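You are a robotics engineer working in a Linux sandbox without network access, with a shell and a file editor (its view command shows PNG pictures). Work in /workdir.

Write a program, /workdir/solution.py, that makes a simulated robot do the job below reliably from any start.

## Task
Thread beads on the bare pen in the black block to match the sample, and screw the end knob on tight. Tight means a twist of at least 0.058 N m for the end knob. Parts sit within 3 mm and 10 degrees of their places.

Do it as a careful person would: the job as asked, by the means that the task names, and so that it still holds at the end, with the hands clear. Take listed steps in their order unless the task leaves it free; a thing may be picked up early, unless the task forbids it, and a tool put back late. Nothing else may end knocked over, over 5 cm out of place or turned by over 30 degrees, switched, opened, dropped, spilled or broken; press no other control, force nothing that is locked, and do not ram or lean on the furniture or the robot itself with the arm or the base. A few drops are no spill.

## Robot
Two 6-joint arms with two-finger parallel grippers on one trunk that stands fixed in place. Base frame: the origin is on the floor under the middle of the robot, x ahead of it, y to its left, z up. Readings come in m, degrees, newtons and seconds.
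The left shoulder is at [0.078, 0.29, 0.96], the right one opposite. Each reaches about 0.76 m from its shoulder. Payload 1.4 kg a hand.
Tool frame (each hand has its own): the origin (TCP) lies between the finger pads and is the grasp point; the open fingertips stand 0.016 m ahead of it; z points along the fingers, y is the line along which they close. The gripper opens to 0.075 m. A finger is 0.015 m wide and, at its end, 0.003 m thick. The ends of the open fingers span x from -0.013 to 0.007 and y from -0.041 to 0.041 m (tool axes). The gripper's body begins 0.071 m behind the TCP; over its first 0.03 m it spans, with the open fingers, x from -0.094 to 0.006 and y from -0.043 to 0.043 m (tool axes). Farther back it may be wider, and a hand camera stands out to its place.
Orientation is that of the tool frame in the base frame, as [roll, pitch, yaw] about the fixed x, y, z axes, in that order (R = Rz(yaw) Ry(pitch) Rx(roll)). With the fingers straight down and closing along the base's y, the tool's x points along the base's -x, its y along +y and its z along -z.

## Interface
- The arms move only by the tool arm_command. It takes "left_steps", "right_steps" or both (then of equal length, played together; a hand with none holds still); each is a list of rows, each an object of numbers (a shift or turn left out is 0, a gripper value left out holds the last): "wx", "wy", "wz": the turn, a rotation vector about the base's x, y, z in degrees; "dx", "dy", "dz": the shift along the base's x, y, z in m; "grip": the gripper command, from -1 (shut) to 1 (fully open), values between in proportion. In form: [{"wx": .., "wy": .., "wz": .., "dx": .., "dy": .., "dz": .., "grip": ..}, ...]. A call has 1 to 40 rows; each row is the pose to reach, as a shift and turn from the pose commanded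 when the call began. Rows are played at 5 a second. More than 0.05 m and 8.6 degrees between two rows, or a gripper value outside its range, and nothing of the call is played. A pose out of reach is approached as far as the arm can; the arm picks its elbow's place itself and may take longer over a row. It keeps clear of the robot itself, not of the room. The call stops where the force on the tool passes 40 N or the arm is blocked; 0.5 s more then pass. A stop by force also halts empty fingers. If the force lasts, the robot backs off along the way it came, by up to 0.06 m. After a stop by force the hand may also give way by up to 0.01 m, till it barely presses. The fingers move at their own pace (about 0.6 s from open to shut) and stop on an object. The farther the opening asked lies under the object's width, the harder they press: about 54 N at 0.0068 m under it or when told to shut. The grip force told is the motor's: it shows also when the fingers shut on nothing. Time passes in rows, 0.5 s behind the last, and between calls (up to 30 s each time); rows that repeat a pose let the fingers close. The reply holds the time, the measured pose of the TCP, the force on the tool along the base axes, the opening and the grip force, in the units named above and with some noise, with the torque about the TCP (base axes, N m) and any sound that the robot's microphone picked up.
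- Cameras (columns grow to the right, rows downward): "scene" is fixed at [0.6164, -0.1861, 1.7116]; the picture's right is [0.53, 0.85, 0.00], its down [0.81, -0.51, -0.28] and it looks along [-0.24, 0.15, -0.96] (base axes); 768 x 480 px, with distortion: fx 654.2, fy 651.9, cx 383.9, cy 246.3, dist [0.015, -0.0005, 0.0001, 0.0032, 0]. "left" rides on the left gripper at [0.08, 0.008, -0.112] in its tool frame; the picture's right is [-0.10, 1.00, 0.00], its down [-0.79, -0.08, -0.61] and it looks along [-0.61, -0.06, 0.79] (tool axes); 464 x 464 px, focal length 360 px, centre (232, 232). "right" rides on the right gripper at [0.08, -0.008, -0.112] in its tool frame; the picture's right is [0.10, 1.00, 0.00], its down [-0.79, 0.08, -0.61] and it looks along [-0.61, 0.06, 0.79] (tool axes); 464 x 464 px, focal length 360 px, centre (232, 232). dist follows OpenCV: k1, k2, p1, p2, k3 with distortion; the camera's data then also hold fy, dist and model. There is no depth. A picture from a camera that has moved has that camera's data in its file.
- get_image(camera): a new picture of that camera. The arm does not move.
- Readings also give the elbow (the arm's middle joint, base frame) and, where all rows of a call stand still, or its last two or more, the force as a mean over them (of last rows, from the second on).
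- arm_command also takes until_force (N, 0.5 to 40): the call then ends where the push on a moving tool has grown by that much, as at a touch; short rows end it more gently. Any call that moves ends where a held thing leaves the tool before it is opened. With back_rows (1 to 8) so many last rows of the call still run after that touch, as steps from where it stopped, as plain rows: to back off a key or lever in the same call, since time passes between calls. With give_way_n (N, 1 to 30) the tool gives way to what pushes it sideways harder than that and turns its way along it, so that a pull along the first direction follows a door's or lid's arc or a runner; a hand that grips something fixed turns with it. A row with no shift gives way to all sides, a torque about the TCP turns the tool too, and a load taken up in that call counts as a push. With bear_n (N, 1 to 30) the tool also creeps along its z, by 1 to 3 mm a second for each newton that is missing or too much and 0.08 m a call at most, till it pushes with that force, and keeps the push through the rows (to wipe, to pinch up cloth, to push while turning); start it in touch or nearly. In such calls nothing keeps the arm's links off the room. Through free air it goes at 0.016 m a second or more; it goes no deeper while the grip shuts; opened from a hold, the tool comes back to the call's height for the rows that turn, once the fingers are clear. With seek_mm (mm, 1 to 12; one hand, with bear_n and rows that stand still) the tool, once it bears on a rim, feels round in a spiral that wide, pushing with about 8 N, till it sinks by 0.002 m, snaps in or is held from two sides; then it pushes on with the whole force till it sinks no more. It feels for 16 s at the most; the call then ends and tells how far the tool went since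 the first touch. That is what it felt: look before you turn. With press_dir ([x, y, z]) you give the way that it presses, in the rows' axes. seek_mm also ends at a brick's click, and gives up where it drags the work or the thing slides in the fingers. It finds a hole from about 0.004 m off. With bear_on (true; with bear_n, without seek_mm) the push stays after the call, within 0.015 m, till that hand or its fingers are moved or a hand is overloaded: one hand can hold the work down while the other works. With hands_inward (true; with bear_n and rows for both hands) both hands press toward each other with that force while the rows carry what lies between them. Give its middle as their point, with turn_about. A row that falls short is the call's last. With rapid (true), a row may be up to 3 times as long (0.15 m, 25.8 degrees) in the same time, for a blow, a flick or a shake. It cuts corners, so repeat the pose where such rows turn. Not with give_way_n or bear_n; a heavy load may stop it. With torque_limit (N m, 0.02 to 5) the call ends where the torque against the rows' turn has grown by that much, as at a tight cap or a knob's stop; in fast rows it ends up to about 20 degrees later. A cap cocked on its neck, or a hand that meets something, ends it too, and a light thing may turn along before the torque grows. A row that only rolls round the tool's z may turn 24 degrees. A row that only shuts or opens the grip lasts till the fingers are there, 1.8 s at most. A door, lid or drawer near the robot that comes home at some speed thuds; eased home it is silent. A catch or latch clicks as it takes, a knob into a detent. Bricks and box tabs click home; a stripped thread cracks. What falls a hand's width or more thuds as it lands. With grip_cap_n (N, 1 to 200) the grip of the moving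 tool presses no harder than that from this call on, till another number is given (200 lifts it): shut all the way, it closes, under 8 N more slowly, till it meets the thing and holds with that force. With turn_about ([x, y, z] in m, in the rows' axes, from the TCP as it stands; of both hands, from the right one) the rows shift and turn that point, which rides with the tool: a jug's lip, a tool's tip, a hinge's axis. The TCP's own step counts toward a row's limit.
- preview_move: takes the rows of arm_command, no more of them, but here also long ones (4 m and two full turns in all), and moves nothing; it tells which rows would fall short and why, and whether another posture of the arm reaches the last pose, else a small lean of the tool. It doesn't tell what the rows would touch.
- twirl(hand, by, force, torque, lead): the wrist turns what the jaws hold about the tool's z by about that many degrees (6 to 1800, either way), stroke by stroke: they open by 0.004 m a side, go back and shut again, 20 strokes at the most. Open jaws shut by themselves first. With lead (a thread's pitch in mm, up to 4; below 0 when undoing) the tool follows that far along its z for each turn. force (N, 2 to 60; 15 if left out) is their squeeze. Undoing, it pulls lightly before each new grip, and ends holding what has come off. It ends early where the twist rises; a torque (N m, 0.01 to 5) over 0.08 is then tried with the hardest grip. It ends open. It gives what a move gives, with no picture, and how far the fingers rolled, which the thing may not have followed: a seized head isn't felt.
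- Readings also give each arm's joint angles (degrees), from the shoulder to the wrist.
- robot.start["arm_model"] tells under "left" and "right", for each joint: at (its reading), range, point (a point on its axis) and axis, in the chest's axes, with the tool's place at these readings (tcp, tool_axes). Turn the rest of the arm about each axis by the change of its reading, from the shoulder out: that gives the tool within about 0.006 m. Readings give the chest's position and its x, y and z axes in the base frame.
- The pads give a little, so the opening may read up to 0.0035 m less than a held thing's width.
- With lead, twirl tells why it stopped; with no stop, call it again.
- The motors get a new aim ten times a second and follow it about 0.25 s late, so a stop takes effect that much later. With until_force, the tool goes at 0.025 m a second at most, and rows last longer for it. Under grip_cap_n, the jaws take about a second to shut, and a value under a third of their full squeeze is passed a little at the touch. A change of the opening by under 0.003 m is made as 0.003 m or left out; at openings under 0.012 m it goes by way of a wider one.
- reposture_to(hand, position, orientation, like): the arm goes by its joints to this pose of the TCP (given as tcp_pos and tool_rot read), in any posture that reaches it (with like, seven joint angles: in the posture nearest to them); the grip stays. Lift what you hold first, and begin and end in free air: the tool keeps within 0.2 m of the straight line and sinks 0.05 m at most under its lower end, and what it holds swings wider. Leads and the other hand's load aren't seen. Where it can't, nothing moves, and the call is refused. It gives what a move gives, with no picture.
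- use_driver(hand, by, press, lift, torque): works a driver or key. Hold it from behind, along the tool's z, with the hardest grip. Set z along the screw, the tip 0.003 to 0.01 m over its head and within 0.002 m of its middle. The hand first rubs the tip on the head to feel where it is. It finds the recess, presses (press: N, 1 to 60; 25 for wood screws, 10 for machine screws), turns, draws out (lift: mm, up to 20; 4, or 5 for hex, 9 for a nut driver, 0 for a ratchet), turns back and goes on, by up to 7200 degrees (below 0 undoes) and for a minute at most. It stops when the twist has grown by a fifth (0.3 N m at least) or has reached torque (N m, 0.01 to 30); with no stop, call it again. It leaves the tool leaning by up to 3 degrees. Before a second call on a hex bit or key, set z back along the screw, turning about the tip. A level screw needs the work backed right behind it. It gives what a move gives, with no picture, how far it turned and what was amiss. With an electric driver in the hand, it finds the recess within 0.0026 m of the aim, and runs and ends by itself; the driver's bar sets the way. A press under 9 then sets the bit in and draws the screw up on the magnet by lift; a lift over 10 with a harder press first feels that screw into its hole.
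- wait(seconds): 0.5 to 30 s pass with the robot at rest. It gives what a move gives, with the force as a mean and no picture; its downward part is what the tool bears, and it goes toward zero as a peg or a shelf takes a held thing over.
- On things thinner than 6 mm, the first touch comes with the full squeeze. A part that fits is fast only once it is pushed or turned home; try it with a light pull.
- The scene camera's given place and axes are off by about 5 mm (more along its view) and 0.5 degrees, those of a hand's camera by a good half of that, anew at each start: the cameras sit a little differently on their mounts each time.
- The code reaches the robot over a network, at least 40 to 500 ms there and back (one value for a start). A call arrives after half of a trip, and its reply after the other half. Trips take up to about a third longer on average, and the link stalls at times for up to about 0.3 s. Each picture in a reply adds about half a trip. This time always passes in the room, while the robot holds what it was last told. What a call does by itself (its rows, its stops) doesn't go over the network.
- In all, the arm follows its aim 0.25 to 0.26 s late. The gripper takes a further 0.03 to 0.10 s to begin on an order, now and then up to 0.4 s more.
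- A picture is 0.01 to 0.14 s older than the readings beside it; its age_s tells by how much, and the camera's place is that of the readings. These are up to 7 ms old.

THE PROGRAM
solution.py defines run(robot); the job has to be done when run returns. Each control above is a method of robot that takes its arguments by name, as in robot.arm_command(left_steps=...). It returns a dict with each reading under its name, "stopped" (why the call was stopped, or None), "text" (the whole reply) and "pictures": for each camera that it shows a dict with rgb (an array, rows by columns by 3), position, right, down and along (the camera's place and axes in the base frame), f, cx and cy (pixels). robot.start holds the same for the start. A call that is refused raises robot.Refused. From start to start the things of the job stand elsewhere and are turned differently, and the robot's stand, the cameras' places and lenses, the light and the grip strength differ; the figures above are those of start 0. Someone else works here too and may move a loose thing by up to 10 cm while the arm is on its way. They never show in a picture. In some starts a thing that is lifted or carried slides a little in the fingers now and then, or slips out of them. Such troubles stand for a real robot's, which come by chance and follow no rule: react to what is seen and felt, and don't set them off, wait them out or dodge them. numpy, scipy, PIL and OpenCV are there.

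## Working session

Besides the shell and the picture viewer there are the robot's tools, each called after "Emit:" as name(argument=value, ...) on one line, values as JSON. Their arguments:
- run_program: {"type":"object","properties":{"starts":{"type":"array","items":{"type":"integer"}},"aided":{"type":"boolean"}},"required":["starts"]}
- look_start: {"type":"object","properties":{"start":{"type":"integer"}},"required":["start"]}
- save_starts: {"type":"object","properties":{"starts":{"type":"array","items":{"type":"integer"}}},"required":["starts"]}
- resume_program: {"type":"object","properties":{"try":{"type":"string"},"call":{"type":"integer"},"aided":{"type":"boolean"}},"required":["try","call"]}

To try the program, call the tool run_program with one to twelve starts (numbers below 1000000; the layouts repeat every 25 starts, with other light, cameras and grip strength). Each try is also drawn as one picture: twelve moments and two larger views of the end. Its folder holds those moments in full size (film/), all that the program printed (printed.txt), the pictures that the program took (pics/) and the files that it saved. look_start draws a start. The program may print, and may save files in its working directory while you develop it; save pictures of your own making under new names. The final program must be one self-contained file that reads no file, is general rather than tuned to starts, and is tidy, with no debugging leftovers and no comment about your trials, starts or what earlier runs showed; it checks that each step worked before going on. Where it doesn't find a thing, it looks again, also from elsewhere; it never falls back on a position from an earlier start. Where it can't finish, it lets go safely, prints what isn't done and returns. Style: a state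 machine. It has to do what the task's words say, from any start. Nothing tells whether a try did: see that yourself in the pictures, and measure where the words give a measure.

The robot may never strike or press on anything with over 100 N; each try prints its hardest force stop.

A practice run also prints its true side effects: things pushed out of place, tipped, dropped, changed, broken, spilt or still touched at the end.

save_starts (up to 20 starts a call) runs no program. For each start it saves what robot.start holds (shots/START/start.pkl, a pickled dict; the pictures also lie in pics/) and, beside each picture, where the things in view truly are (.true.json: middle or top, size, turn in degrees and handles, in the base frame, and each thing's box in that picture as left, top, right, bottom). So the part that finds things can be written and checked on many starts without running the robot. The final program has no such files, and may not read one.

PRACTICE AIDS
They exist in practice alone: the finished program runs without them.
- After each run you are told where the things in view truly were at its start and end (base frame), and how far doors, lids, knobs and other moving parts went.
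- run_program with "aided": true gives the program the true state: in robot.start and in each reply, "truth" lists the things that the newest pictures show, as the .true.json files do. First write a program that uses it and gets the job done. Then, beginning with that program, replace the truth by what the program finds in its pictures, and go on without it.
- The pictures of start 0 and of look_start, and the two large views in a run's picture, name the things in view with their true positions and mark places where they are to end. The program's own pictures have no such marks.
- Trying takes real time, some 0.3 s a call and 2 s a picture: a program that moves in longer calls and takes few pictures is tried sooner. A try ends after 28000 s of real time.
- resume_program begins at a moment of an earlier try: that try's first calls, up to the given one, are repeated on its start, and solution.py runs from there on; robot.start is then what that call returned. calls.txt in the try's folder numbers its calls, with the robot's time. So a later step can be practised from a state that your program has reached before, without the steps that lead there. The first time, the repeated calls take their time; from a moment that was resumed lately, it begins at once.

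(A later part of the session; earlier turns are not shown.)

```bash
cd /workdir; cat build.sh; wc -l src/*; cat src/a_head* src/b_arm*
```

```text
#!/bin/sh
# build.sh [final | extra files...]
cd /workdir
cat src/*.py > dev/prog.py
if [ "$1" = final ]; then cp dev/prog.py solution.py; else cat dev/prog.py "$@" dev/foot.py > solution.py; fi
python -m py_compile solution.py && wc -l dev/prog.py
   99 src/a_head.py
  191 src/b_arm.py
  164 src/c_rig.py
  314 src/d_view.py
   74 src/e_calibrate.py
   74 src/f_ground.py
  598 src/g_job.py
 1514 total
"""Thread beads on the bare pen to match the sample, and screw the end knob on tight.

Both hand cameras first survey the table, which also calibrates the arms. Each part is then
picked under its hand's camera and lined up over the rod while the other hand watches from the
side. The knob is screwed on by swinging the hand about the rod until the block turns along.

Lengths are in metres and angles in radians. A "read" pose is what the motors report; every
other pose is a true one, in a frame whose table top lies at TABLE.
"""
from collections import Counter, namedtuple
from itertools import product

import cv2
import numpy as np
from scipy.spatial.transform import Rotation

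MM, DEG = 1e-3, np.pi / 180
UP = np.array([0.0, 0.0, 1.0])
TABLE = 0.74
CRUISE = TABLE + 0.21                      # fingertip height that clears the pen and the sample
BOARD = 10 * MM                            # a pin board's thickness
BLOCK = np.array([70, 70, 48]) * MM
COLLAR, TIP = TABLE + 80 * MM, TABLE + 158 * MM    # where the pen's rod begins and ends
ROD = 1.5 * MM                             # its radius
OPEN, AJAR = 75 * MM, 34 * MM              # gripper openings
CORNER = np.array([5, 0, 16]) * MM         # between the fingertips' lowest corners, tool frame


class Trouble(Exception):
    """A step did not work out."""


# ---------------------------------------------------------------- geometry

class Pose(namedtuple("Pose", "p R")):
    """A position and its axes (columns)."""

    def at(self, local):
        return self.p + np.asarray(local) @ self.R.T

    def local(self, point):
        return (np.asarray(point) - self.p) @ self.R

    def moved(self, shift):
        return Pose(self.p + shift, self.R)

    def times(self, other):
        return Pose(self.at(other.p), self.R @ other.R)

    def inverse(self):
        return Pose(-self.p @ self.R, self.R.T)


def norm(v):
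    return np.linalg.norm(v, axis=-1)


def unit(v):
    return v / np.linalg.norm(v, axis=-1, keepdims=True)


def flat(v):
    return v * np.array([1.0, 1.0, 0.0])


def wrap(angle, period=2 * np.pi):
    return (angle + period / 2) % period - period / 2


def skew(v):
    return np.array([[0, -v[2], v[1]], [v[2], 0, -v[0]], [-v[1], v[0], 0]])


def turn(vector):
    return cv2.Rodrigues(np.asarray(vector, float))[0]


def turn_between(start, end):
    return Rotation.from_matrix(end @ start.T).as_rotvec()


def damped(matrix, wanted, damping):
    return np.linalg.solve(matrix.T @ matrix + damping * np.eye(matrix.shape[1]), matrix.T @ wanted)


def heading(azimuth):
    return np.array([np.cos(azimuth), np.sin(azimuth), 0.0])


def azimuth_of(v):
    return np.arctan2(v[1], v[0])


def hand_pose(point, azimuth, tilt, roll=0.0, offset=CORNER):
    """The pose that puts `offset` (tool frame) at `point`, fingers leaning toward `azimuth`."""
    axes = turn(UP * azimuth) @ turn([0, np.pi - tilt, 0]) @ turn(UP * roll)
    return Pose(point - axes @ offset, axes)


# ---------------------------------------------------------------- arms

# Balls (x, y, z, radius in the tool frame) that cover the hand; a finger's y counts from its pad.
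FINGER_BALLS = np.array([[3, 1.5, 14, 2], [-5, 1.5, 14, 2], [1, 3, 4, 3.5], [-9, 3, 4, 3.5],
                         [0, 5, -8, 5], [-15, 5, -8, 5], [-2, 8, -24, 8], [-23, 8, -24, 8],
                         [-7, 14, -50, 14], [-38, 14, -50, 14]]) * MM
BODY_BALLS = np.array([[-18, 28, -85, 28], [-18, -28, -85, 28], [-72, 28, -85, 28],
                       [-72, -28, -85, 28], [-44, 0, -130, 35], [-44, 0, -175, 35],
                       [20, 0, -135, 10], [50, 0, -127, 10], [84, 0, -117, 14]]) * MM
FINGERS = 2 * len(FINGER_BALLS)
HAND = FINGERS + len(BODY_BALLS)
GAZE = np.array([-0.375, 0, 0.927])        # the middle of a hand camera's free view, tool frame


class Arm:
    """One arm: its kinematics, its calibration and its latest readings."""

    JOINTS = [0, 1, 3, 4, 5, 6]
    SQUARE = np.array([0, 0, 90, 90, 90, 0]) * DEG       # upper arm up, forearm level, hand down
    DRAG = np.array([0.3, 0.63, 0.6, 0.42, 0.35, 0.42]) * DEG       # a joint trails its aim by this
    PLAY = -np.array([0.17, 0.03, 0.01, 0.02, 0.07, 0.04]) * DEG    # and a link its motor by this
    # Calibration: joint offsets, sag per N m, base shift, base tilt, camera turn.
    EXPECTED = np.r_[np.zeros(6), np.array([0, 0.06, 0, 0.4, 1, 1]) * DEG, np.zeros(8)]
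    SPREAD = np.r_[np.array([1, 1, 1, 3, 3, 3, 0.001, 0.06, 0.04, 0.15, 0.4, 0.5]) * DEG,
                   np.array([15, 8, 8]) * MM, np.array([0.5, 1, 0.3, 0.3, 0.3]) * DEG]

    def __init__(self, name, start):
        model, chest = start["arm_model"][name], np.array(start["chest position"])
        self.name = name
        self.inward = -1 if name == "left" else 1
        self.rest = np.radians(model["at"])[self.JOINTS]
        self.limits = np.radians(model["range"])[self.JOINTS]
        self.pivots = np.array(model["point"])[self.JOINTS] + chest
        self.axes = unit(np.array(model["axis"])[self.JOINTS])
        self.tool = Pose(model["tcp"] + chest, turn(turn_between(np.eye(3), np.transpose(model["tool_axes"]))))
        pivots, _, tool = self.chain(self.SQUARE)
        wrist = np.r_[pivots[5, :2], pivots[4, 2]]
        self.base = pivots[0]
        self.links = np.diff(np.vstack([pivots[:4], wrist])[:, [2, 0]], axis=0) @ [1, 1j]
        self.wrist = tool.local(wrist)
        self.errors = self.EXPECTED.copy()
        self.q, self.sense = self.rest, np.zeros(6)
        self.update(start)
        self.aim, self.landed = self.q, False
        self.table_colour = None
        self.given_mount = self.read.inverse().times(given_camera(start["pictures"][name]))
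        self.tips = self.given_mount.local(CORNER)         # the fingertips, in the camera's frame

    def update(self, reply, aims=()):
        """Take new readings; the aims on the way there tell on which side each joint's play lies."""
        axes = Rotation.from_euler("xyz", reply[self.name + "_tool_rot"], degrees=True).as_matrix()
        self.read = Pose(np.array(reply[self.name + "_tcp_pos"]), axes)
        self.width = reply[self.name + "_gripper_width"]
        q = self.joints(self.read)
        if q is None or q[2] < 20 * DEG:
            q = np.radians(reply[self.name + "_joint angles"])[self.JOINTS]
        for aim, slack in [(aim, 2 * self.DRAG) for aim in aims] + [(q, 0)]:
            dragged = np.clip(self.q, aim - slack, aim + slack)
            self.q, self.sense = dragged, np.clip(self.sense + (dragged - self.q) / (0.17 * DEG), -1, 1)

    def chain(self, q):
        """The joints' pivots and axes and the tool's pose at joint angles q."""
        frame, pivots, axes = Pose(np.zeros(3), np.eye(3)), [], []
        for pivot, axis, angle in zip(self.pivots, self.axes, q - self.rest):
            pivots.append(frame.at(pivot))
            axes.append(frame.R @ axis)
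            step = turn(axis * angle)
            frame = frame.times(Pose(pivot - step @ pivot, step))
        return np.array(pivots), np.array(axes), frame.times(self.tool)

    def joints(self, pose):
        """The joint angles of a read pose, or None if the arm cannot stretch to it."""
        wrist = pose.at(self.wrist) - self.base
        yaw = azimuth_of(wrist)
        axes = turn(-UP * yaw) @ pose.R * [-1, 1, -1]
        pitch, swing, roll = Rotation.from_matrix(axes).as_euler("YXZ")
        shoulder, upper, fore, drop = self.links        # in the arm's plane: up + i * outward
        reach = wrist[2] + 1j * norm(wrist[:2]) - shoulder - drop * np.exp(1j * pitch)
        bend = (abs(reach) ** 2 - abs(upper) ** 2 - abs(fore) ** 2) / (2 * abs(upper) * abs(fore))
        if abs(bend) > 1:
            return None
        elbow = np.arccos(bend) - np.angle(fore / upper)
        lift = np.angle(reach / (upper + fore * np.exp(1j * elbow)))
        side = self.inward
        return self.SQUARE + wrap(np.array([side * yaw, lift, elbow, pitch - lift - elbow, -side * swing, -side * roll]))

    def gravity(self, q):
        """The weight's torque on each joint."""
        pivots, axes, tool = self.chain(q)
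        centres = np.array([(pivots[1] + pivots[2]) / 2, (pivots[2] + pivots[3]) / 2,
                            pivots[4], pivots[5], tool.at([-0.04, 0, -0.1])])
        weights = np.triu(np.tile([13.7, 9.8, 4.4, 3.9, 6.9], (6, 1)), -1)
        return np.einsum("jk,jki,ji->j", weights, np.cross(UP, centres - pivots[:, None]), axes)

    def deflection(self, load):
        return self.errors[:6] + self.errors[6:12] * load

    def footing(self):
        tilt = turn(np.r_[self.errors[15:17], 0])
        return Pose(self.base - tilt @ self.base + self.errors[12:15], tilt)

    def mount(self):
        """The camera's true pose in the tool frame."""
        axes = turn(self.errors[17:20]) @ self.given_mount.R
        return Pose(CORNER - axes @ self.tips, axes)

    def true_pose(self, q, sense=0, read=None):
        """Where the tool truly is at joint readings q; a read pose adds its finer digits."""
        pose = self.footing().times(self.chain(q + self.deflection(self.gravity(q)) + self.PLAY * sense)[2])
        return pose if read is None else pose.times(self.chain(q)[2].inverse().times(read))

    @property
    def pose(self):
        return self.true_pose(self.q, self.sense, self.read)

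    def twists(self, view):
        """How each calibration error shifts (rows 0-2) and turns (rows 3-5) a view's camera."""
        pivots, axes, _ = self.chain(view.q)
        eye = view.camera.p
        joints = np.c_[np.cross(axes, eye - pivots), axes].T
        tilt = np.r_[-skew(eye - self.base), np.eye(3)][:, :2]
        mount = np.r_[-skew(eye - view.tool.at(CORNER)), np.eye(3)] @ view.tool.R
        return np.c_[joints, joints * self.gravity(view.q), np.eye(6, 3), tilt, mount]

    def solve(self, pose, spare=4 * DEG):
        """The joint readings that give a true pose, or None if it is not well within reach."""
        q = self.joints(self.footing().inverse().times(pose))
        if q is None:
            return None
        q = q - self.deflection(self.gravity(q))
        inside = np.all((q > self.limits[:, 0] + spare) & (q < self.limits[:, 1] - spare))
        return q if inside and q[2] > 20 * DEG + spare else None

    def change(self, shift):
        """The change of the joints that shifts the tool a little."""
        start, q = self.chain(self.q)[2], self.q
        for _ in range(3):
            pivots, axes, tool = self.chain(q)
            miss = np.r_[start.p + shift - tool.p, turn_between(tool.R, start.R)]
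            q = q + damped(np.c_[np.cross(axes, tool.p - pivots), axes].T, miss, 2e-4)
        return q - self.q

    def run_up(self, q):
        """A change that moves every joint but the last, and lifts the fingertips straight up."""
        pivots, axes, tool = self.chain(q)
        levers, wrist = np.cross(axes, tool.at(CORNER) - pivots).T, np.array([-3, 3.7, 0]) * DEG
        return np.r_[damped(levers[:, :3], 22 * MM * UP - levers[:, 3:] @ wrist, 5e-4), wrist]

    def fall(self, offset):
        """How a point of the tool moves per radian of the shoulder."""
        return (self.true_pose(self.q + 0.01 * np.eye(6)[1]).at(offset) - self.true_pose(self.q).at(offset)) / 0.01

    def crossing(self, offset, height):
        """Where a point of the tool passes a height if only the shoulder turns."""
        point, fall = self.pose.at(offset), self.fall(offset)
        return point + fall * (height - point[2]) / fall[2]

    def balls(self, q, width):
        """Balls (x, y, z, radius) that cover the arm, the fingers first."""
        pivots, axes, tool = self.chain(q + self.deflection(self.gravity(q)))
        finger = FINGER_BALLS + [0, width / 2, 0, 0]
        hand = np.vstack([finger, finger * [1, -1, 1, 1], BODY_BALLS])
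        centres = np.vstack([tool.at(hand[:, :3]), tool.at(self.wrist) - 0.07 * axes[4],
                             np.linspace(pivots[3], pivots[2], 7), np.linspace(pivots[2], pivots[1], 6)[1:]])
        return np.c_[self.footing().at(centres), np.r_[hand[:, 3], np.full(len(centres) - len(hand), 0.04)]]

    def bearing(self, point):
        return azimuth_of(point - self.base)

    def distance(self, point):
        return norm(flat(point - self.base))

    def home(self, bearing=-5 * DEG):
        """A high pose near the shoulder; bearings count toward the other arm."""
        azimuth = bearing * self.inward
        return hand_pose(flat(self.base) + 0.22 * heading(azimuth) + (CRUISE + 0.06) * UP, azimuth, 15 * DEG)

    def perch(self, bearing):
        """A pose so high that the other arm can work under it."""
        azimuth = bearing * self.inward
        return hand_pose(flat(self.base) + 0.38 * heading(azimuth) + (TABLE + 0.56) * UP, azimuth, 70 * DEG)

    def facing(self, target, azimuth, tilt, distance):
        """A pose whose camera sees a target from a distance, just past the fingertips."""
        return hand_pose(target, azimuth, tilt, offset=self.given_mount.p + distance * GAZE)


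def given_camera(picture):
    return Pose(np.array(picture["position"]), np.c_[picture["right"], picture["down"], picture["along"]])
```

```bash
cd /workdir; cat src/c_rig* src/d_view*
```

```text
class Rig:
    """Moves the two arms and takes their pictures."""

    LEVERS = np.array([0.76, 0.76, 0.55, 0.3, 0.2, 0.02])    # bounds on the TCP's way per radian

    def __init__(self, robot):
        self.robot = robot
        self.arms = [Arm(name, robot.start) for name in ("left", "right")]
        self.ground = Ground()
        self.towers = []                # balls that cover the pen and the sample

    def anchor(self, arm):
        """Command the arm to where it stands, so that its aim is known exactly."""
        orientation = Rotation.from_matrix(arm.read.R).as_euler("xyz", degrees=True)
        reply = self.robot.reposture_to(hand=arm.name, position=arm.read.p.tolist(), orientation=orientation.tolist(),
                                        like=np.insert(arm.q / DEG, 2, 0).tolist())
        arm.aim = arm.q
        arm.update(reply)

    def other(self, arm):
        return self.arms[arm is self.arms[0]]

    def look(self, arm):
        return View(arm, self.robot.get_image(camera=arm.name)["pictures"][arm.name])

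    def steps(self, start, path):
        """A joint path, divided so finely that each step makes one row."""
        steps = []
        for end in path:
            way = abs(end - start)
            count = int(max(way @ self.LEVERS / 0.048, way.sum() / (8.4 * DEG))) + 1
            steps += list(np.linspace(start, end, count + 1)[1:])
            start = end
        return steps

    def move(self, arm, path, opening=None, **options):
        """Lead the arm's aim along a joint path and let it come to rest."""
        steps, arm.landed = self.steps(arm.aim, [*path, path[-1]]), False
        while steps:
            batch, steps = steps[:40], steps[40:]
            start, rows = arm.chain(arm.aim)[2], []
            for q in batch:
                tool = arm.chain(q)[2]
                values = np.r_[tool.p - start.p, turn_between(start.R, tool.R) / DEG]
                rows.append(dict(zip(("dx", "dy", "dz", "wx", "wy", "wz"), values.tolist())))
                if opening is not None:
                    rows[-1]["grip"] = float(np.clip(2 * opening / OPEN - 1, -1, 1))
            reply = self.robot.arm_command(**{arm.name + "_steps": rows}, **options)
            arm.update(reply, batch)
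            self.other(arm).update(reply)
            arm.aim = arm.q if reply["stopped"] else batch[-1]
            if reply["stopped"] or abs(arm.q - arm.aim).max() > 5 * DEG:
                raise Trouble(f"the {arm.name} arm stopped: {reply['stopped'] or 'it fell short'}")

    def grip(self, arm, opening, force=200):
        self.move(arm, [arm.aim] * 2, opening, grip_cap_n=force)

    def follow(self, arm, path, opening=None):
        """Take the joints themselves along a path, aiming ahead of it by their drag."""
        steps = np.array([arm.q] + self.steps(arm.q, path))
        lead, aims = np.clip(arm.aim - arm.q, -arm.DRAG, arm.DRAG), []
        for step, change in zip(steps[1:], np.diff(steps, axis=0)):
            lead = np.clip(lead + 4 * change, -arm.DRAG, arm.DRAG)
            aims.append(step + lead)
        self.move(arm, aims, opening)

    def joints(self, arm, pose):
        q = arm.solve(pose, 0)
        if q is None:
            raise Trouble(f"a move is out of the {arm.name} arm's reach")
        return q

    def line(self, arm, start, end):
        """Joint angles along the straight way between two true poses."""
        swing = turn_between(start.R, end.R)
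        count = int(max(norm(end.p - start.p) / 0.02, norm(swing) / (6 * DEG))) + 1
        return [self.joints(arm, Pose(start.p + part * (end.p - start.p), turn(part * swing) @ start.R))
                for part in np.arange(1, count + 1) / count]

    def climb(self, arm, pose):
        """Joint angles from a true pose up to cruising height; a stretched arm draws back as it must."""
        height, back, path = max(0, CRUISE - pose.at(CORNER)[2]), -heading(arm.bearing(pose.p)), []
        for lift in np.linspace(0, height, int(height / 0.02) + 2):
            ways = (arm.solve(pose.moved(lift * UP + retreat * back)) for retreat in np.arange(0, 0.12, 0.003))
            q = next((q for q in ways if q is not None), None)
            path.append(self.joints(arm, pose.moved(lift * UP)) if q is None else q)
        return path

    def rise(self, arm):
        if arm.pose.at(CORNER)[2] < CRUISE - 5 * MM:
            self.follow(arm, self.climb(arm, arm.pose)[1:])

    def gap(self, arm, q, width, other_q=None):
        """The room between this arm at q and the other one."""
        other = self.other(arm)
        return gap_between(arm.balls(q, width), other.balls(other.q if other_q is None else other_q, other.width))

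    def travel(self, arm, goal, opening=None):
        """Go up, across and down to a true pose, clear of the other arm."""
        rise, fall = self.climb(arm, arm.pose)[1:], self.climb(arm, goal)[::-1]
        for via in [[]] + [[arm.solve(arm.home(bearing * DEG))] for bearing in (-5, 25)]:
            across = self.steps(rise[-1], via + fall[:1])
            rooms = [min(self.gap(arm, q, arm.width) - 0.012, self.ground.room(arm.balls(q, arm.width), self.towers))
                     for q in rise[-1:] + across]
            if min(rooms) > min(0, rooms[0] - 2 * MM):
                return self.follow(arm, rise + across + fall[1:], opening)
        raise Trouble(f"the {arm.name} arm has no free way")

    def land(self, arm, offset, point, level, height):
        """Stop a point of the tool at a place, within a level and a height tolerance if it can.

        Friction makes small steps uneven, so each try comes in briskly from above.
        """
        aim = arm.q + arm.change(point - arm.pose.at(offset))
        run_up = arm.run_up(aim)
        aim += arm.aim - arm.q if arm.landed else -np.sign(run_up) * arm.DRAG
        for attempt in range(7):
            self.move(arm, [aim + part * run_up for part in (1, 1, 2 / 3, 1 / 3, 0)])
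            arm.landed = True
            miss = point - arm.pose.at(offset)
            note("    land", miss * 1e3, (point - arm.crossing(offset, point[2])) * 1e3)
            if norm(point - arm.crossing(offset, point[2])) < level and abs(miss[2]) < height:
                break
            aim = aim + arm.change(miss) * (0.5 if attempt else 0.8)

    def hover(self, arm, offset, point, height, tolerance):
        """Stop at a height over a place, so that sinking leads to it."""
        fall = arm.fall(offset)
        self.land(arm, offset, point + height * fall / fall[2], tolerance, 2.5 * MM)

    def dip(self, arm, angle):
        """Turn the shoulder alone downward; its drag grows with the arm's reach."""
        drag = (0.3 + 1.15 * arm.distance(arm.pose.p)) * DEG
        self.move(arm, [arm.q + np.eye(6)[1] * part * (drag + angle) for part in (0.3, 0.5, 0.7, 0.85, 1)])

    def sink(self, arm, offset, height):
        """Lower a point of the tool to a height, on the line that the shoulder gives it."""
        self.dip(arm, (height - arm.pose.at(offset)[2]) / arm.fall(offset)[2])

    def touch_down(self, arm):
        """Sink until the fingertips rest lightly on what is under them, and return its height."""
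        for _ in range(7):
            before = arm.q[1]
            self.dip(arm, 0.8 * DEG)
            note("    touch %.2f %.1f" % ((arm.q[1] - before) / DEG, arm.pose.at(CORNER)[2] * 1e3), DEV['calls'][-1][2][arm.name + '_contact_force'])
            if arm.q[1] - before < 0.25 * DEG:
                return arm.pose.at(CORNER)[2]
        raise Trouble("the fingertips do not meet the table")

    def parking(self, arm):
        """The pose in which an arm waits, clear of the walls."""
        perches = (arm.perch(bearing) for bearing in np.radians([-10, 0, 10, 20]))
        return next((pose for pose in perches if self.ground.room(arm.balls(arm.solve(pose), OPEN)) > 0.04), arm.home())

    def park(self, arm):
        pose = self.parking(arm)
        if norm(arm.pose.p - pose.p) > 0.03:
            self.travel(arm, pose)


def gap_between(first, second):
    return np.min(norm(first[:, None, :3] - second[:, :3]) - first[:, None, 3] - second[:, 3])


# ---------------------------------------------------------------- pictures

class View:
    """A hand camera's picture, in colours relative to the table's green."""

    def __init__(self, arm, picture):
        self.arm, self.q, self.sense = arm, arm.q, arm.sense
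        self.read = Pose(arm.read.p, given_camera(picture).R @ arm.given_mount.R.T)
        self.rgb, self.focus = picture["rgb"], picture["f"]
        self.centre = np.array([picture["cx"], picture["cy"]]) - 0.5
        self.smooth = smooth = cv2.GaussianBlur(self.rgb.astype(np.float32), (0, 0), 0.6) + 1
        hsv = cv2.cvtColor(self.rgb, cv2.COLOR_RGB2HSV)
        green = cv2.inRange(hsv, (36, 30, 60), (80, 150, 255)) > 0
        if green.sum() > 4000 or arm.table_colour is None:
            arm.table_colour = np.median(smooth[green] if green.any() else smooth[0], axis=0)
        self.smooth_table = arm.table_colour
        logs = np.log(smooth / arm.table_colour)
        self.colour = np.dstack([logs[..., 0] - logs[..., 1], logs[..., 2] - logs[..., 1], logs.mean(axis=2)])
        self.table = np.float32((norm(self.colour[..., :2]) < 0.11) & (self.colour[..., 2] > -1.2))
        self.spotted = {}
        self.place()

    def place(self):
        self.tool = self.arm.true_pose(self.q, self.sense, self.read)
        self.camera = self.tool.times(self.arm.mount())

    def sightings(self, kind):
        if kind not in self.spotted:
            self.spotted[kind] = spot(self, kind)
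        return self.spotted[kind]

    def changed(self, earlier, point):
        """How surely each pixel differs from an earlier picture, matched to this one round a point."""
        pixels = np.dstack(np.indices(self.table.shape)[::-1]) - self.project(point)
        ratio = np.log(self.smooth / np.maximum(sample(earlier.smooth, pixels + earlier.project(point)), 1))
        return np.clip(norm(ratio - np.median(ratio[norm(pixels) < 25], axis=0)) / 0.06 - 1, 0, 1)

    def mask(self, kind):
        return np.float32(kind.likeness(self.colour))

    def standing(self):
        """How surely each pixel shows something else than the table or a board, lit or in shadow."""
        return np.float32(np.clip(norm(self.colour[..., :2]) / 0.08 - 1, 0, 1) * (1 - WOOD.likeness(self.colour)))

    def project(self, points):
        seen = self.camera.local(points)
        return self.focus * seen[..., :2] / np.maximum(seen[..., 2:], 1e-3) + self.centre

    def pixels(self, length, point):
        """How large a length shows at a point."""
        return length * self.focus / norm(point - self.camera.p)

    def ray(self, pixel):
        slope = (np.asarray(pixel) - self.centre) / self.focus
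        return unit(np.concatenate([slope, np.ones_like(slope[..., :1])], axis=-1)) @ self.camera.R.T

    def on_plane(self, pixel, point):
        """Where a pixel's ray meets the upright plane through a point that faces the camera."""
        ray, facing = self.ray(pixel), flat(point - self.camera.p)
        return self.camera.p + ray * (facing @ facing) / (ray @ facing)

    def across(self, point):
        """The level direction that runs across the line of sight to a point."""
        return unit(np.cross(UP, point - self.camera.p))

    def at_height(self, pixel, height):
        ray = self.ray(pixel)
        return self.camera.p + ray * (height - self.camera.p[2]) / np.minimum(ray[..., 2:], -1e-3)


def sample(image, pixels):
    """The image's values at (rows of) pixels; zero outside it."""
    return cv2.remap(image, pixels.astype(np.float32), None, cv2.INTER_LINEAR)


class Kind:
    """A kind of part: its profile (radius, height about its middle, in mm) and its colour."""

    def __init__(self, name, profile, colour, spread, darkest=-1.6, floors=(0, BOARD)):
        self.name, self.colour, self.spread, self.darkest = name, np.array(colour), np.array(spread), darkest
        self.radius, self.half = np.max(profile, axis=0) * MM
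        self.profile = np.array(profile) * MM
        self.levels = TABLE + np.array(floors) + self.half      # where its middle can be at rest
        self.points = np.vstack([radius * heading(a) + height * UP for radius, height in profile
                                 for a in np.arange(24) * np.pi / 12]) * MM

    def oddness(self, colour):
        """How many spreads a hue lies off the kind's own."""
        return norm((colour[..., :2] - self.colour[:2]) / self.spread)

    def likeness(self, colour):
        near = np.clip(2.5 - 2 * self.oddness(colour), 0, 1)
        return near * np.clip(0.5 + 3 * (colour[..., 2] - self.darkest), 0, 1)


def ball(radius, half):
    return [(np.sqrt(radius ** 2 - z ** 2), z) for z in np.linspace(-half, half, 9)]


ROUND, FACETED = ball(8.4, 7), [(5.7, -5), (8.5, -1.3), (8.5, 1.3), (5.7, 5)]
BEADS = [Kind("gold", [(5, -4), (6.9, -2.5), (6.9, 2.5), (5, 4)], (0.36, -0.75, -0.3), (0.24, 0.33)),
         Kind("purple", ROUND, (0.53, 0.85, -0.4), (0.3, 0.42)),
         Kind("white", FACETED, (0.19, 0.10, 0.35), (0.10, 0.11), -0.45),
         Kind("pink", ball(10.8, 8.5), (0.80, 0.45, 0), (0.3, 0.2)),
         Kind("teal", ROUND, (-0.85, 0.13, -0.45), (0.5, 0.22)),
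         Kind("blue", FACETED, (-0.22, 0.76, -0.45), (0.3, 0.38)),
         Kind("yellow", ROUND, (0.38, -1.35, -0.25), (0.25, 0.7))]
KNOB = Kind("knob", [(7, -7.5), (7, 1), (6.4, 1.1), (5.9, 3.5), (4.5, 5.6), (2.4, 7), (0, 7.5)],
            (0.13, 0.10, 0), (0.17, 0.07), -0.9)
BARREL = Kind("barrel", [(6.5, -14), (6.5, 14)], (1.2, 0.72, -0.3), (0.48, 0.4), -2.2, [BLOCK[2]])
WOOD = Kind("wood", [(0, 0)], (0.44, -0.3, 0), (0.14, 0.12))
PEN_BLOCK = Kind("block", [(0, 0)], (0.2, 0.12, -1.2), (0.2, 0.2), -4)
PEN_BLOCK.points = np.array(list(product((-0.5, 0.5), repeat=3))) * BLOCK
PARTS = BEADS + [KNOB]


def silhouette(view, points, count=64):
    """Evenly spaced pixels on the outline of a convex thing, and their outward normals."""
    hull = cv2.convexHull(view.project(points).astype(np.float32))[:, 0]
    hull = np.vstack([hull, hull[0]])
    along = np.r_[0, np.cumsum(norm(np.diff(hull, axis=0)))]
    marks = np.linspace(0, along[-1], count, endpoint=False)
    rim = np.c_[np.interp(marks, along, hull[:, 0]), np.interp(marks, along, hull[:, 1])]
    tangents = unit(np.roll(rim, -1, axis=0) - np.roll(rim, 1, axis=0))
    return rim, tangents[:, ::-1] * [1, -1]


Fit = namedtuple("Fit", "pixel share score")


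def trace(view, kind, centre, reach, mask=None, points=None):
    """Fit a part's outline within `reach` pixels of where `centre` shows.

    The mask tells how much each pixel may belong to the part; by default its colour does.
    Returns the pixel of its middle, the share of the outline that was seen and the fit's score.
    """
    rim, normals = silhouette(view, centre + (kind.points if points is None else points))
    if kind is BARREL:                  # beads may hide its top
        shows = normals @ unit(view.project(centre + MM * UP) - view.project(centre)) < 0.5
        rim, normals = rim[shows], normals[shows]
    step = 0.2
    offsets = np.arange(-1.5 * reach - 4, 1.5 * reach + 4, step)
    strips = rim[:, None] + normals[:, None] * offsets[:, None]

    def beside(image, pixels):
        return sample(image, strips + normals[:, None] * pixels)

    def best_shift(score, around, span):
        shifts = around + span * np.dstack(np.meshgrid(*[np.linspace(-1, 1, 21)] * 2)).reshape(-1, 2)
        places = np.dstack(np.broadcast_arrays((shifts @ normals.T - offsets[0]) / step, np.arange(len(rim))))
        values = sample(score, places)
        best = values.sum(axis=1).argmax()
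        return shifts[best], values[best]

    outer, inner = beside(view.smooth, 0.7), beside(view.smooth, -0.7)
    edge = norm(outer - inner) / (0.05 * norm(outer + inner + view.smooth_table))
    mask = view.mask(kind) if mask is None else mask
    depths = np.array([0.7, 1.5, 2.5]) * np.clip(np.ptp(rim[:, 0]) / 28, 1, 2)
    inside, outside = [np.mean([beside(mask, side * depth) for depth in depths], axis=0) for side in (-1, 1)]
    outside = np.maximum(outside, 0)
    score = 0.6 * np.maximum(inside, 0) * edge / (1 + edge) + 0.4 * (inside - outside)
    shift, values = best_shift(score, np.zeros(2), reach)
    window = np.ones((1, round(3 / step)))
    crest = (edge / (0.3 + cv2.dilate(edge, window))) ** 2
    shift, _ = best_shift(crest * cv2.dilate(np.maximum(inside - outside, 0), window), shift, 2.5)
    return Fit(view.project(centre) + shift, np.mean(values > 0.15), values.mean())


Sighting = namedtuple("Sighting", "view kind pixel share colour wood")


def examine(view, kind, centre, reach, mask):
    """Fit a standing part's outline, and take the colours inside and around it."""
    pixel, share, _ = trace(view, kind, centre, reach, mask)
    rim = silhouette(view, centre + kind.points)[0] - view.project(centre)
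    rings = sample(view.colour, pixel + np.multiply.outer([0.3, 0.45, 0.6, 1.6], rim))
    colour = np.median(rings[:3], axis=(0, 1)) - [0, 0, np.percentile(rings[3, :, 2], 65)]
    return Sighting(view, kind, pixel, share, colour, WOOD.likeness(rings[3]).mean())


def spot(view, kind):
    """Whatever in a view looks like a standing part of one kind."""
    mask = view.mask(kind)
    _, labels, stats, middles = cv2.connectedComponentsWithStats(np.uint8(cv2.GaussianBlur(mask, (0, 0), 1.2) > 0.35))
    found = []
    for label in np.flatnonzero(stats[1:, 4] >= 12) + 1:
        centre = view.at_height(middles[label], kind.levels[0])
        if not 0.06 < norm(centre - view.camera.p) < 0.9:
            continue
        rim = silhouette(view, centre + kind.points)[0]
        area, size = cv2.contourArea(rim.astype(np.float32)), np.ptp(rim, axis=0)
        if not 0.2 < stats[label, 4] / area < 1.8 or np.any(stats[label, 2:4] > 1.35 * size + 3):
            continue
        found.append(examine(view, kind, centre, 2 + 0.2 * size.max(), mask))
    return [each for each in found if each.share > 0.35]


def looks_like(kind, colour, share):
    nearest = min(PARTS, key=lambda each: norm((colour - each.colour) * [1, 1, 0.5]))
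    return kind is BARREL or (nearest is kind and kind.oddness(colour) < 0.85 and (share > 0.7 or kind is KNOB))


class Thing:
    """A part that was found: its kind and the place of its middle."""

    def __init__(self, kind, place, sightings=()):
        self.kind, self.place, self.sightings = kind, place, sightings
        self.raised = place[2] > kind.levels[0] + BOARD / 2


def gather(views, kind, gate, least=3):
    """The things on which at least so many sightings of one kind agree within `gate` pixels."""
    sightings, things = [s for view in views for s in view.sightings(kind)], []
    if len(sightings) < least:
        return things
    places = np.array([s.view.at_height(s.pixel, level) for level in kind.levels for s in sightings])
    votes = np.maximum(1 - np.transpose([norm(s.view.project(places) - s.pixel) / gate for s in sightings]) ** 2, 0)
    while True:
        best = votes.sum(axis=1).argmax()
        members = np.flatnonzero(votes[best])
        if len(members) < least:
            return things
        votes[:, members] = 0
        agreed = [sightings[i] for i in members]
        if looks_like(kind, np.median([s.colour for s in agreed], axis=0), np.median([s.share for s in agreed])):
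            on_table = np.median([s.wood for s in agreed]) < 0.2
            things.append(Thing(kind, meet(agreed, kind.levels[0] if on_table else places[best, 2]), agreed))


def meet(sightings, height, slack=0.01 * MM):
    """The point within about `slack` of a height that lies nearest to the sightings' rays."""
    weight = (0.1 * DEG / slack) ** 2
    normal, pull = np.diag([0, 0, weight]), weight * height * UP
    for s in sightings:
        ray, eye = s.view.ray(s.pixel), s.view.camera.p
        across = (np.eye(3) - np.outer(ray, ray)) / norm(s.view.at_height(s.pixel, height) - eye) ** 2
        normal, pull = normal + across, pull + across @ eye
    return np.linalg.solve(normal, pull)


def seen_empty(views, place):
    """In how many views there is only table at a place."""
    return sum(sample(view.table, view.project(place)[None, None]).item() > 0.9 for view in views)


def take_stock(views):
    """All the things that the views agree on, the best seen first, one to a place."""
    found = [thing for kind in PARTS + [BARREL] for thing in gather(views, kind, 3.5 if kind in BEADS else 6)]
    things = []
    for thing in sorted(found, key=lambda each: -sum(s.share for s in each.sightings)):
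        own = sum(all(norm(s.view.project(other.place) - s.pixel) > s.view.pixels(other.kind.radius, other.place)
                      for other in things) for s in thing.sightings)
        if (own > max(2, 2 * seen_empty(views, thing.place))
                and all(norm(flat(thing.place - other.place)) > (0.05 if other.kind is BARREL else 0.014)
                        for other in things)):
            things.append(thing)
    return things


def find_rod(views, foot, tip, lowest, reach):
    """How far across some like views the rod's tip lies from `tip`, and how clearly the rod shows."""
    side, offsets = views[0].across(tip), np.arange(-reach, reach, 0.1 * MM)
    heights = np.arange(max(lowest, tip[2] - 30 * MM), tip[2] - 1.5 * MM, 0.5 * MM)
    part = ((heights - foot[2]) / (tip[2] - foot[2]))[:, None, None]
    grid = foot + part * (tip - foot + offsets[:, None] * side)
    flank = ROD + 2.2 / views[0].pixels(1, tip)
    scores = []
    for view in views:
        left, *inner, right = [sample(view.smooth, view.project(grid + way * side)) / norm(view.smooth_table)
                               for way in (-flank, *np.linspace(-ROD, ROD, 7), flank)]
        ridge = np.mean([np.minimum(np.minimum(norm(each - left), norm(each - right)), 0.15) for each in inner], axis=0)
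        scores.append(np.mean(ridge - 0.3 * np.minimum(norm(left - right), 0.2), axis=0))
    score = np.mean(scores, axis=0)
    return offsets[score.argmax()], score.max()


def match(views, kind, centre):
    """How much the side of a threaded part that faces each view has the kind's colour."""
    heights = np.linspace(-0.7, 0.7, 6) * kind.half
    radii = np.interp(heights, kind.profile[:, 1], kind.profile[:, 0])
    scores = []
    for view in views:
        facing = np.array([heading(azimuth_of(view.camera.p - centre) + a) for a in np.linspace(-0.5, 0.5, 5)])
        points = centre + radii[:, None, None] * facing + heights[:, None, None] * UP
        scores.append(kind.likeness(sample(view.colour, view.project(points))).mean())
    return np.mean(scores)


def read_stack(views, barrel):
    """The beads on a finished pen from the collar up, each with how well it matches."""
    length = round((TIP - COLLAR) / MM)
    scores = {(kind, foot): match(views, kind, flat(barrel) + (COLLAR + foot * MM + kind.half) * UP)
              for kind in BEADS for foot in range(-3, length)}
    stacks = []
    for start in range(-3, 4):
        best = {start: (0.0, [])}
        for foot in range(start, length):
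            for kind in BEADS if foot in best else []:
                height, (total, stack) = round(2 * kind.half / MM), best[foot]
                if total + scores[kind, foot] * height > best.get(foot + height, (-1,))[0]:
                    best[foot + height] = (total + scores[kind, foot] * height, stack + [(kind, scores[kind, foot])])
        stacks += [(total / (top - start), stack) for top, (total, stack) in best.items()
                   if length - 11 <= top - start <= length - 3]
    return max(stacks, key=lambda each: each[0])[1]


def block_turn(view, place, angles):
    """Which of some turns about the vertical fits the pen block's outline best."""
    centre = flat(place) + (TABLE + BLOCK[2] / 2) * UP
    mask = view.mask(PEN_BLOCK)
    scores = [trace(view, PEN_BLOCK, centre, 6, mask, PEN_BLOCK.points @ turn(angle * UP).T).score for angle in angles]
    return angles[np.argmax(scores)]
```

```bash
cd /workdir; cat src/e_cal* src/f_ground*
```

```text
# ---------------------------------------------------------------- calibration

def find_fingertips(arm, views):
    """Place the open fingertips, which stay dark in all of an arm's views, in its camera's frame."""
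    zoom, reach = 4, 30
    brightest = np.max([view.colour[..., 2] for view in views], axis=0)
    span = np.array([0, OPEN / 2 + 1.6 * MM, 0])
    rays = []
    for tip in (CORNER - span, CORNER + span):
        seen = arm.given_mount.local(tip)
        grid = np.dstack(np.meshgrid(*[np.arange(-reach, reach, 1 / zoom)] * 2))
        grid += views[0].focus * seen[:2] / seen[2] + views[0].centre
        patch = np.exp(sample(brightest, grid))
        dark = patch < np.mean(np.percentile(patch, [4, 70]))
        labels = cv2.connectedComponents(dark.astype(np.uint8))[1]
        finger = grid[labels == 1 + np.bincount(labels[-1], minlength=2)[1:].argmax()]
        if len(finger) < 100:
            raise Trouble(f"the {arm.name} camera does not show its fingertips")
        top = finger[:, 1].min()
        pixel = [finger[finger[:, 1] < top + 3, 0].mean(), top]
        rays.append(np.r_[(pixel - views[0].centre) / views[0].focus, 1])
    depths = np.linalg.lstsq(np.c_[-rays[0], rays[1]], 2 * span @ arm.given_mount.R, rcond=None)[0]
    arm.tips = depths @ rays / 2


def adjust(arms, points, slack, sightings, noise):
    """Fit the arms' errors and the points to sightings (view, point's number, pixel).

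    The points stay within about `slack` (x, y, z each) of where they are given.
    """
    views = {view for view, _, _ in sightings}
    count = len(Arm.SPREAD)
    expected = np.r_[np.tile(Arm.EXPECTED, len(arms)), points.ravel()]
    weights = np.r_[np.tile(Arm.SPREAD, len(arms)), slack.ravel()] ** -2.0
    state = np.r_[np.concatenate([arm.errors for arm in arms]), points.ravel()]
    first = count * len(arms)
    for _ in range(6):
        normal, pull = np.diag(weights), weights * (expected - state)
        twists = {view: view.arm.twists(view) for view in views}
        for view, number, pixel in sightings:
            own, place = count * arms.index(view.arm) + np.arange(count), first + 3 * number + np.arange(3)
            point = state[place]
            seen = view.camera.local(point)
            slope = view.focus / seen[2] * np.c_[np.eye(2), -seen[:2] / seen[2]] @ view.camera.R.T
            rows = np.c_[slope @ np.c_[-np.eye(3), skew(point - view.camera.p)] @ twists[view], slope]
            miss = pixel - view.project(point)
            weight = 1 / (noise ** 2 + miss @ miss / 4)
            columns = np.r_[own, place]
            normal[np.ix_(columns, columns)] += weight * rows.T @ rows
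            pull[columns] += weight * rows.T @ miss
        state = state + np.linalg.solve(normal, pull)
        for arm, errors in zip(arms, state[:first].reshape(-1, count)):
            arm.errors = errors.copy()
        for view in views:
            view.place()
    return state[first:].reshape(-1, 3)


def calibrate(arms, views):
    """Fit the arms to the sightings of beads, matching them ever more strictly."""
    for gate, noise in ((45, 8), (15, 2), (7, 0.8), (4, 0.5)):
        things = [thing for kind in BEADS if gate < 10 or kind.name not in ("gold", "white")
                  for thing in gather(views, kind, gate)[:2 if kind.name == "gold" else 1]]
        if len(things) < 3:
            raise Trouble("too few beads in view to calibrate the arms")
        wood = np.array([np.median([s.wood for s in thing.sightings]) for thing in things])
        places = [meet(thing.sightings, thing.kind.levels[int(share > 0.4)]) for thing, share in zip(things, wood)]
        slack = np.c_[np.full((len(things), 2), 0.1), np.where(abs(wood - 0.4) < 0.25, 6, 0.4) * MM]
        seen = [(s.view, number, s.pixel) for number, thing in enumerate(things) for s in thing.sightings]
        adjust(arms, np.array(places), slack, seen, noise)
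        for view in views:
            view.place()


# ---------------------------------------------------------------- obstacles

class Ground:
    """What stands on the table: the columns that no view saw through to its green."""

    CELL, ORIGIN, SIZE = 4 * MM, np.array([-0.2, -0.9]), (300, 450)
    TRUNK = np.array([[0.162, 0.45, 0.865], [0.06, 0.15, 2]])    # corners of the robot's plate and mast
    LEVELS = np.array([2, 36, 56, 90, 130, 175]) * MM    # heights that are tested
    TOPS = np.r_[17 * MM, LEVELS[2:], 0.3, np.inf]        # of what is left there; then the walls

    def __init__(self):
        self.cells = np.dstack(np.indices(self.SIZE)) * self.CELL + self.ORIGIN
        self.trunk, self.distances = self.TRUNK, None

    def over(self, height):
        return np.dstack([self.cells, np.full(self.SIZE, TABLE + height)])

    def carve(self, views, arms):
        self.trunk = self.TRUNK + np.mean([arm.errors[12:15] for arm in arms], axis=0) * [1, 0, 1]
        free = np.array([np.any([sample(view.table, view.project(self.over(height))) > 0.9 for view in views], axis=0)
                         for height in self.LEVELS])
        self.wood = sum(sample(2 * view.mask(WOOD) - 1, view.project(self.over(BOARD))) for view in views) > 0
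        top = cv2.morphologyEx(np.uint8(free[0]), cv2.MORPH_OPEN, np.ones((7, 7)))
        _, labels, stats, _ = cv2.connectedComponentsWithStats(top)
        corners = np.argwhere(labels == 1 + stats[1:, 4].argmax())
        stand = np.vstack([(arm.base[:2] + 0.13 * heading(a)[:2] - self.ORIGIN) / self.CELL
                           for arm in arms for a in np.arange(8) * np.pi / 4])
        self.top, self.room_mask = self.hull(corners), self.hull(np.vstack([corners, stand]))
        inner = (cv2.erode(self.top, np.ones((7, 7))) > 0) & (self.cells[..., 0] > self.trunk[0, 0] + 0.02)
        self.solid = ~np.logical_or.accumulate(free) & inner
        self.solid[1:] = [cv2.morphologyEx(np.uint8(level), cv2.MORPH_OPEN, np.ones((5, 5))) for level in self.solid[1:]]

    def forget(self, pens, parts):
        """Take out the pens above their blocks and the loose parts; balls stand for them instead."""
        for place in pens:
            self.solid[2:, norm(self.cells - place[:2]) < 0.1] = False
        for part in parts:
            self.solid[0, (norm(self.cells - part.place[:2]) < part.kind.radius + 12 * MM) & ~self.wood] = False

    def hull(self, cells):
        outline = cv2.convexHull(np.int32(cells[:, ::-1]))
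        return cv2.fillConvexPoly(np.zeros(self.SIZE, np.uint8), outline, 1)

    def measure(self):
        layers = [*(~self.solid).astype(np.uint8), self.room_mask]
        self.distances = np.array([cv2.distanceTransform(layer, cv2.DIST_L2, 5) for layer in layers]) * self.CELL

    def clearances(self, balls):
        """The room between each ball (columns) and what stands up to each level (rows)."""
        i, j = np.clip(np.rint((balls[:, :2] - self.ORIGIN) / self.CELL), 0, np.subtract(self.SIZE, 1)).astype(int).T
        above = np.maximum(balls[:, 2] - TABLE - self.TOPS[:, None], 0)
        return np.hypot(self.distances[:, i, j], above) - balls[:, 3]

    def room(self, balls, others=(), lowest=0):
        """The least room between an arm's balls and the obstacles, `others` among them.

        The fingers may reach below level `lowest`.
        """
        hand, body = balls[:HAND], balls[FINGERS:]
        outside = np.maximum(np.c_[hand[:, 0], abs(hand[:, 1]), hand[:, 2]] - self.trunk[:, None], 0)
        least = min(np.min(norm(outside) - hand[:, 3]), np.min(body[:, 2] - body[:, 3]) - TABLE)
        if self.distances is None:
            return least
        room = self.clearances(balls)
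        room[-1, HAND + 4:] = np.inf
        room[:lowest, :FINGERS] = np.inf
        return min(least, room.min(), gap_between(balls, np.array(others)) if len(others) else np.inf)

    def shows(self, eye, point, others):
        """Whether nothing higher than a board stands between a camera and a point."""
        line = np.c_[np.linspace(point, eye, 12)[2:], np.full(10, 5 * MM)]
        return self.clearances(line)[1:].min() > 0 and gap_between(line, np.array(others)) > 0
```

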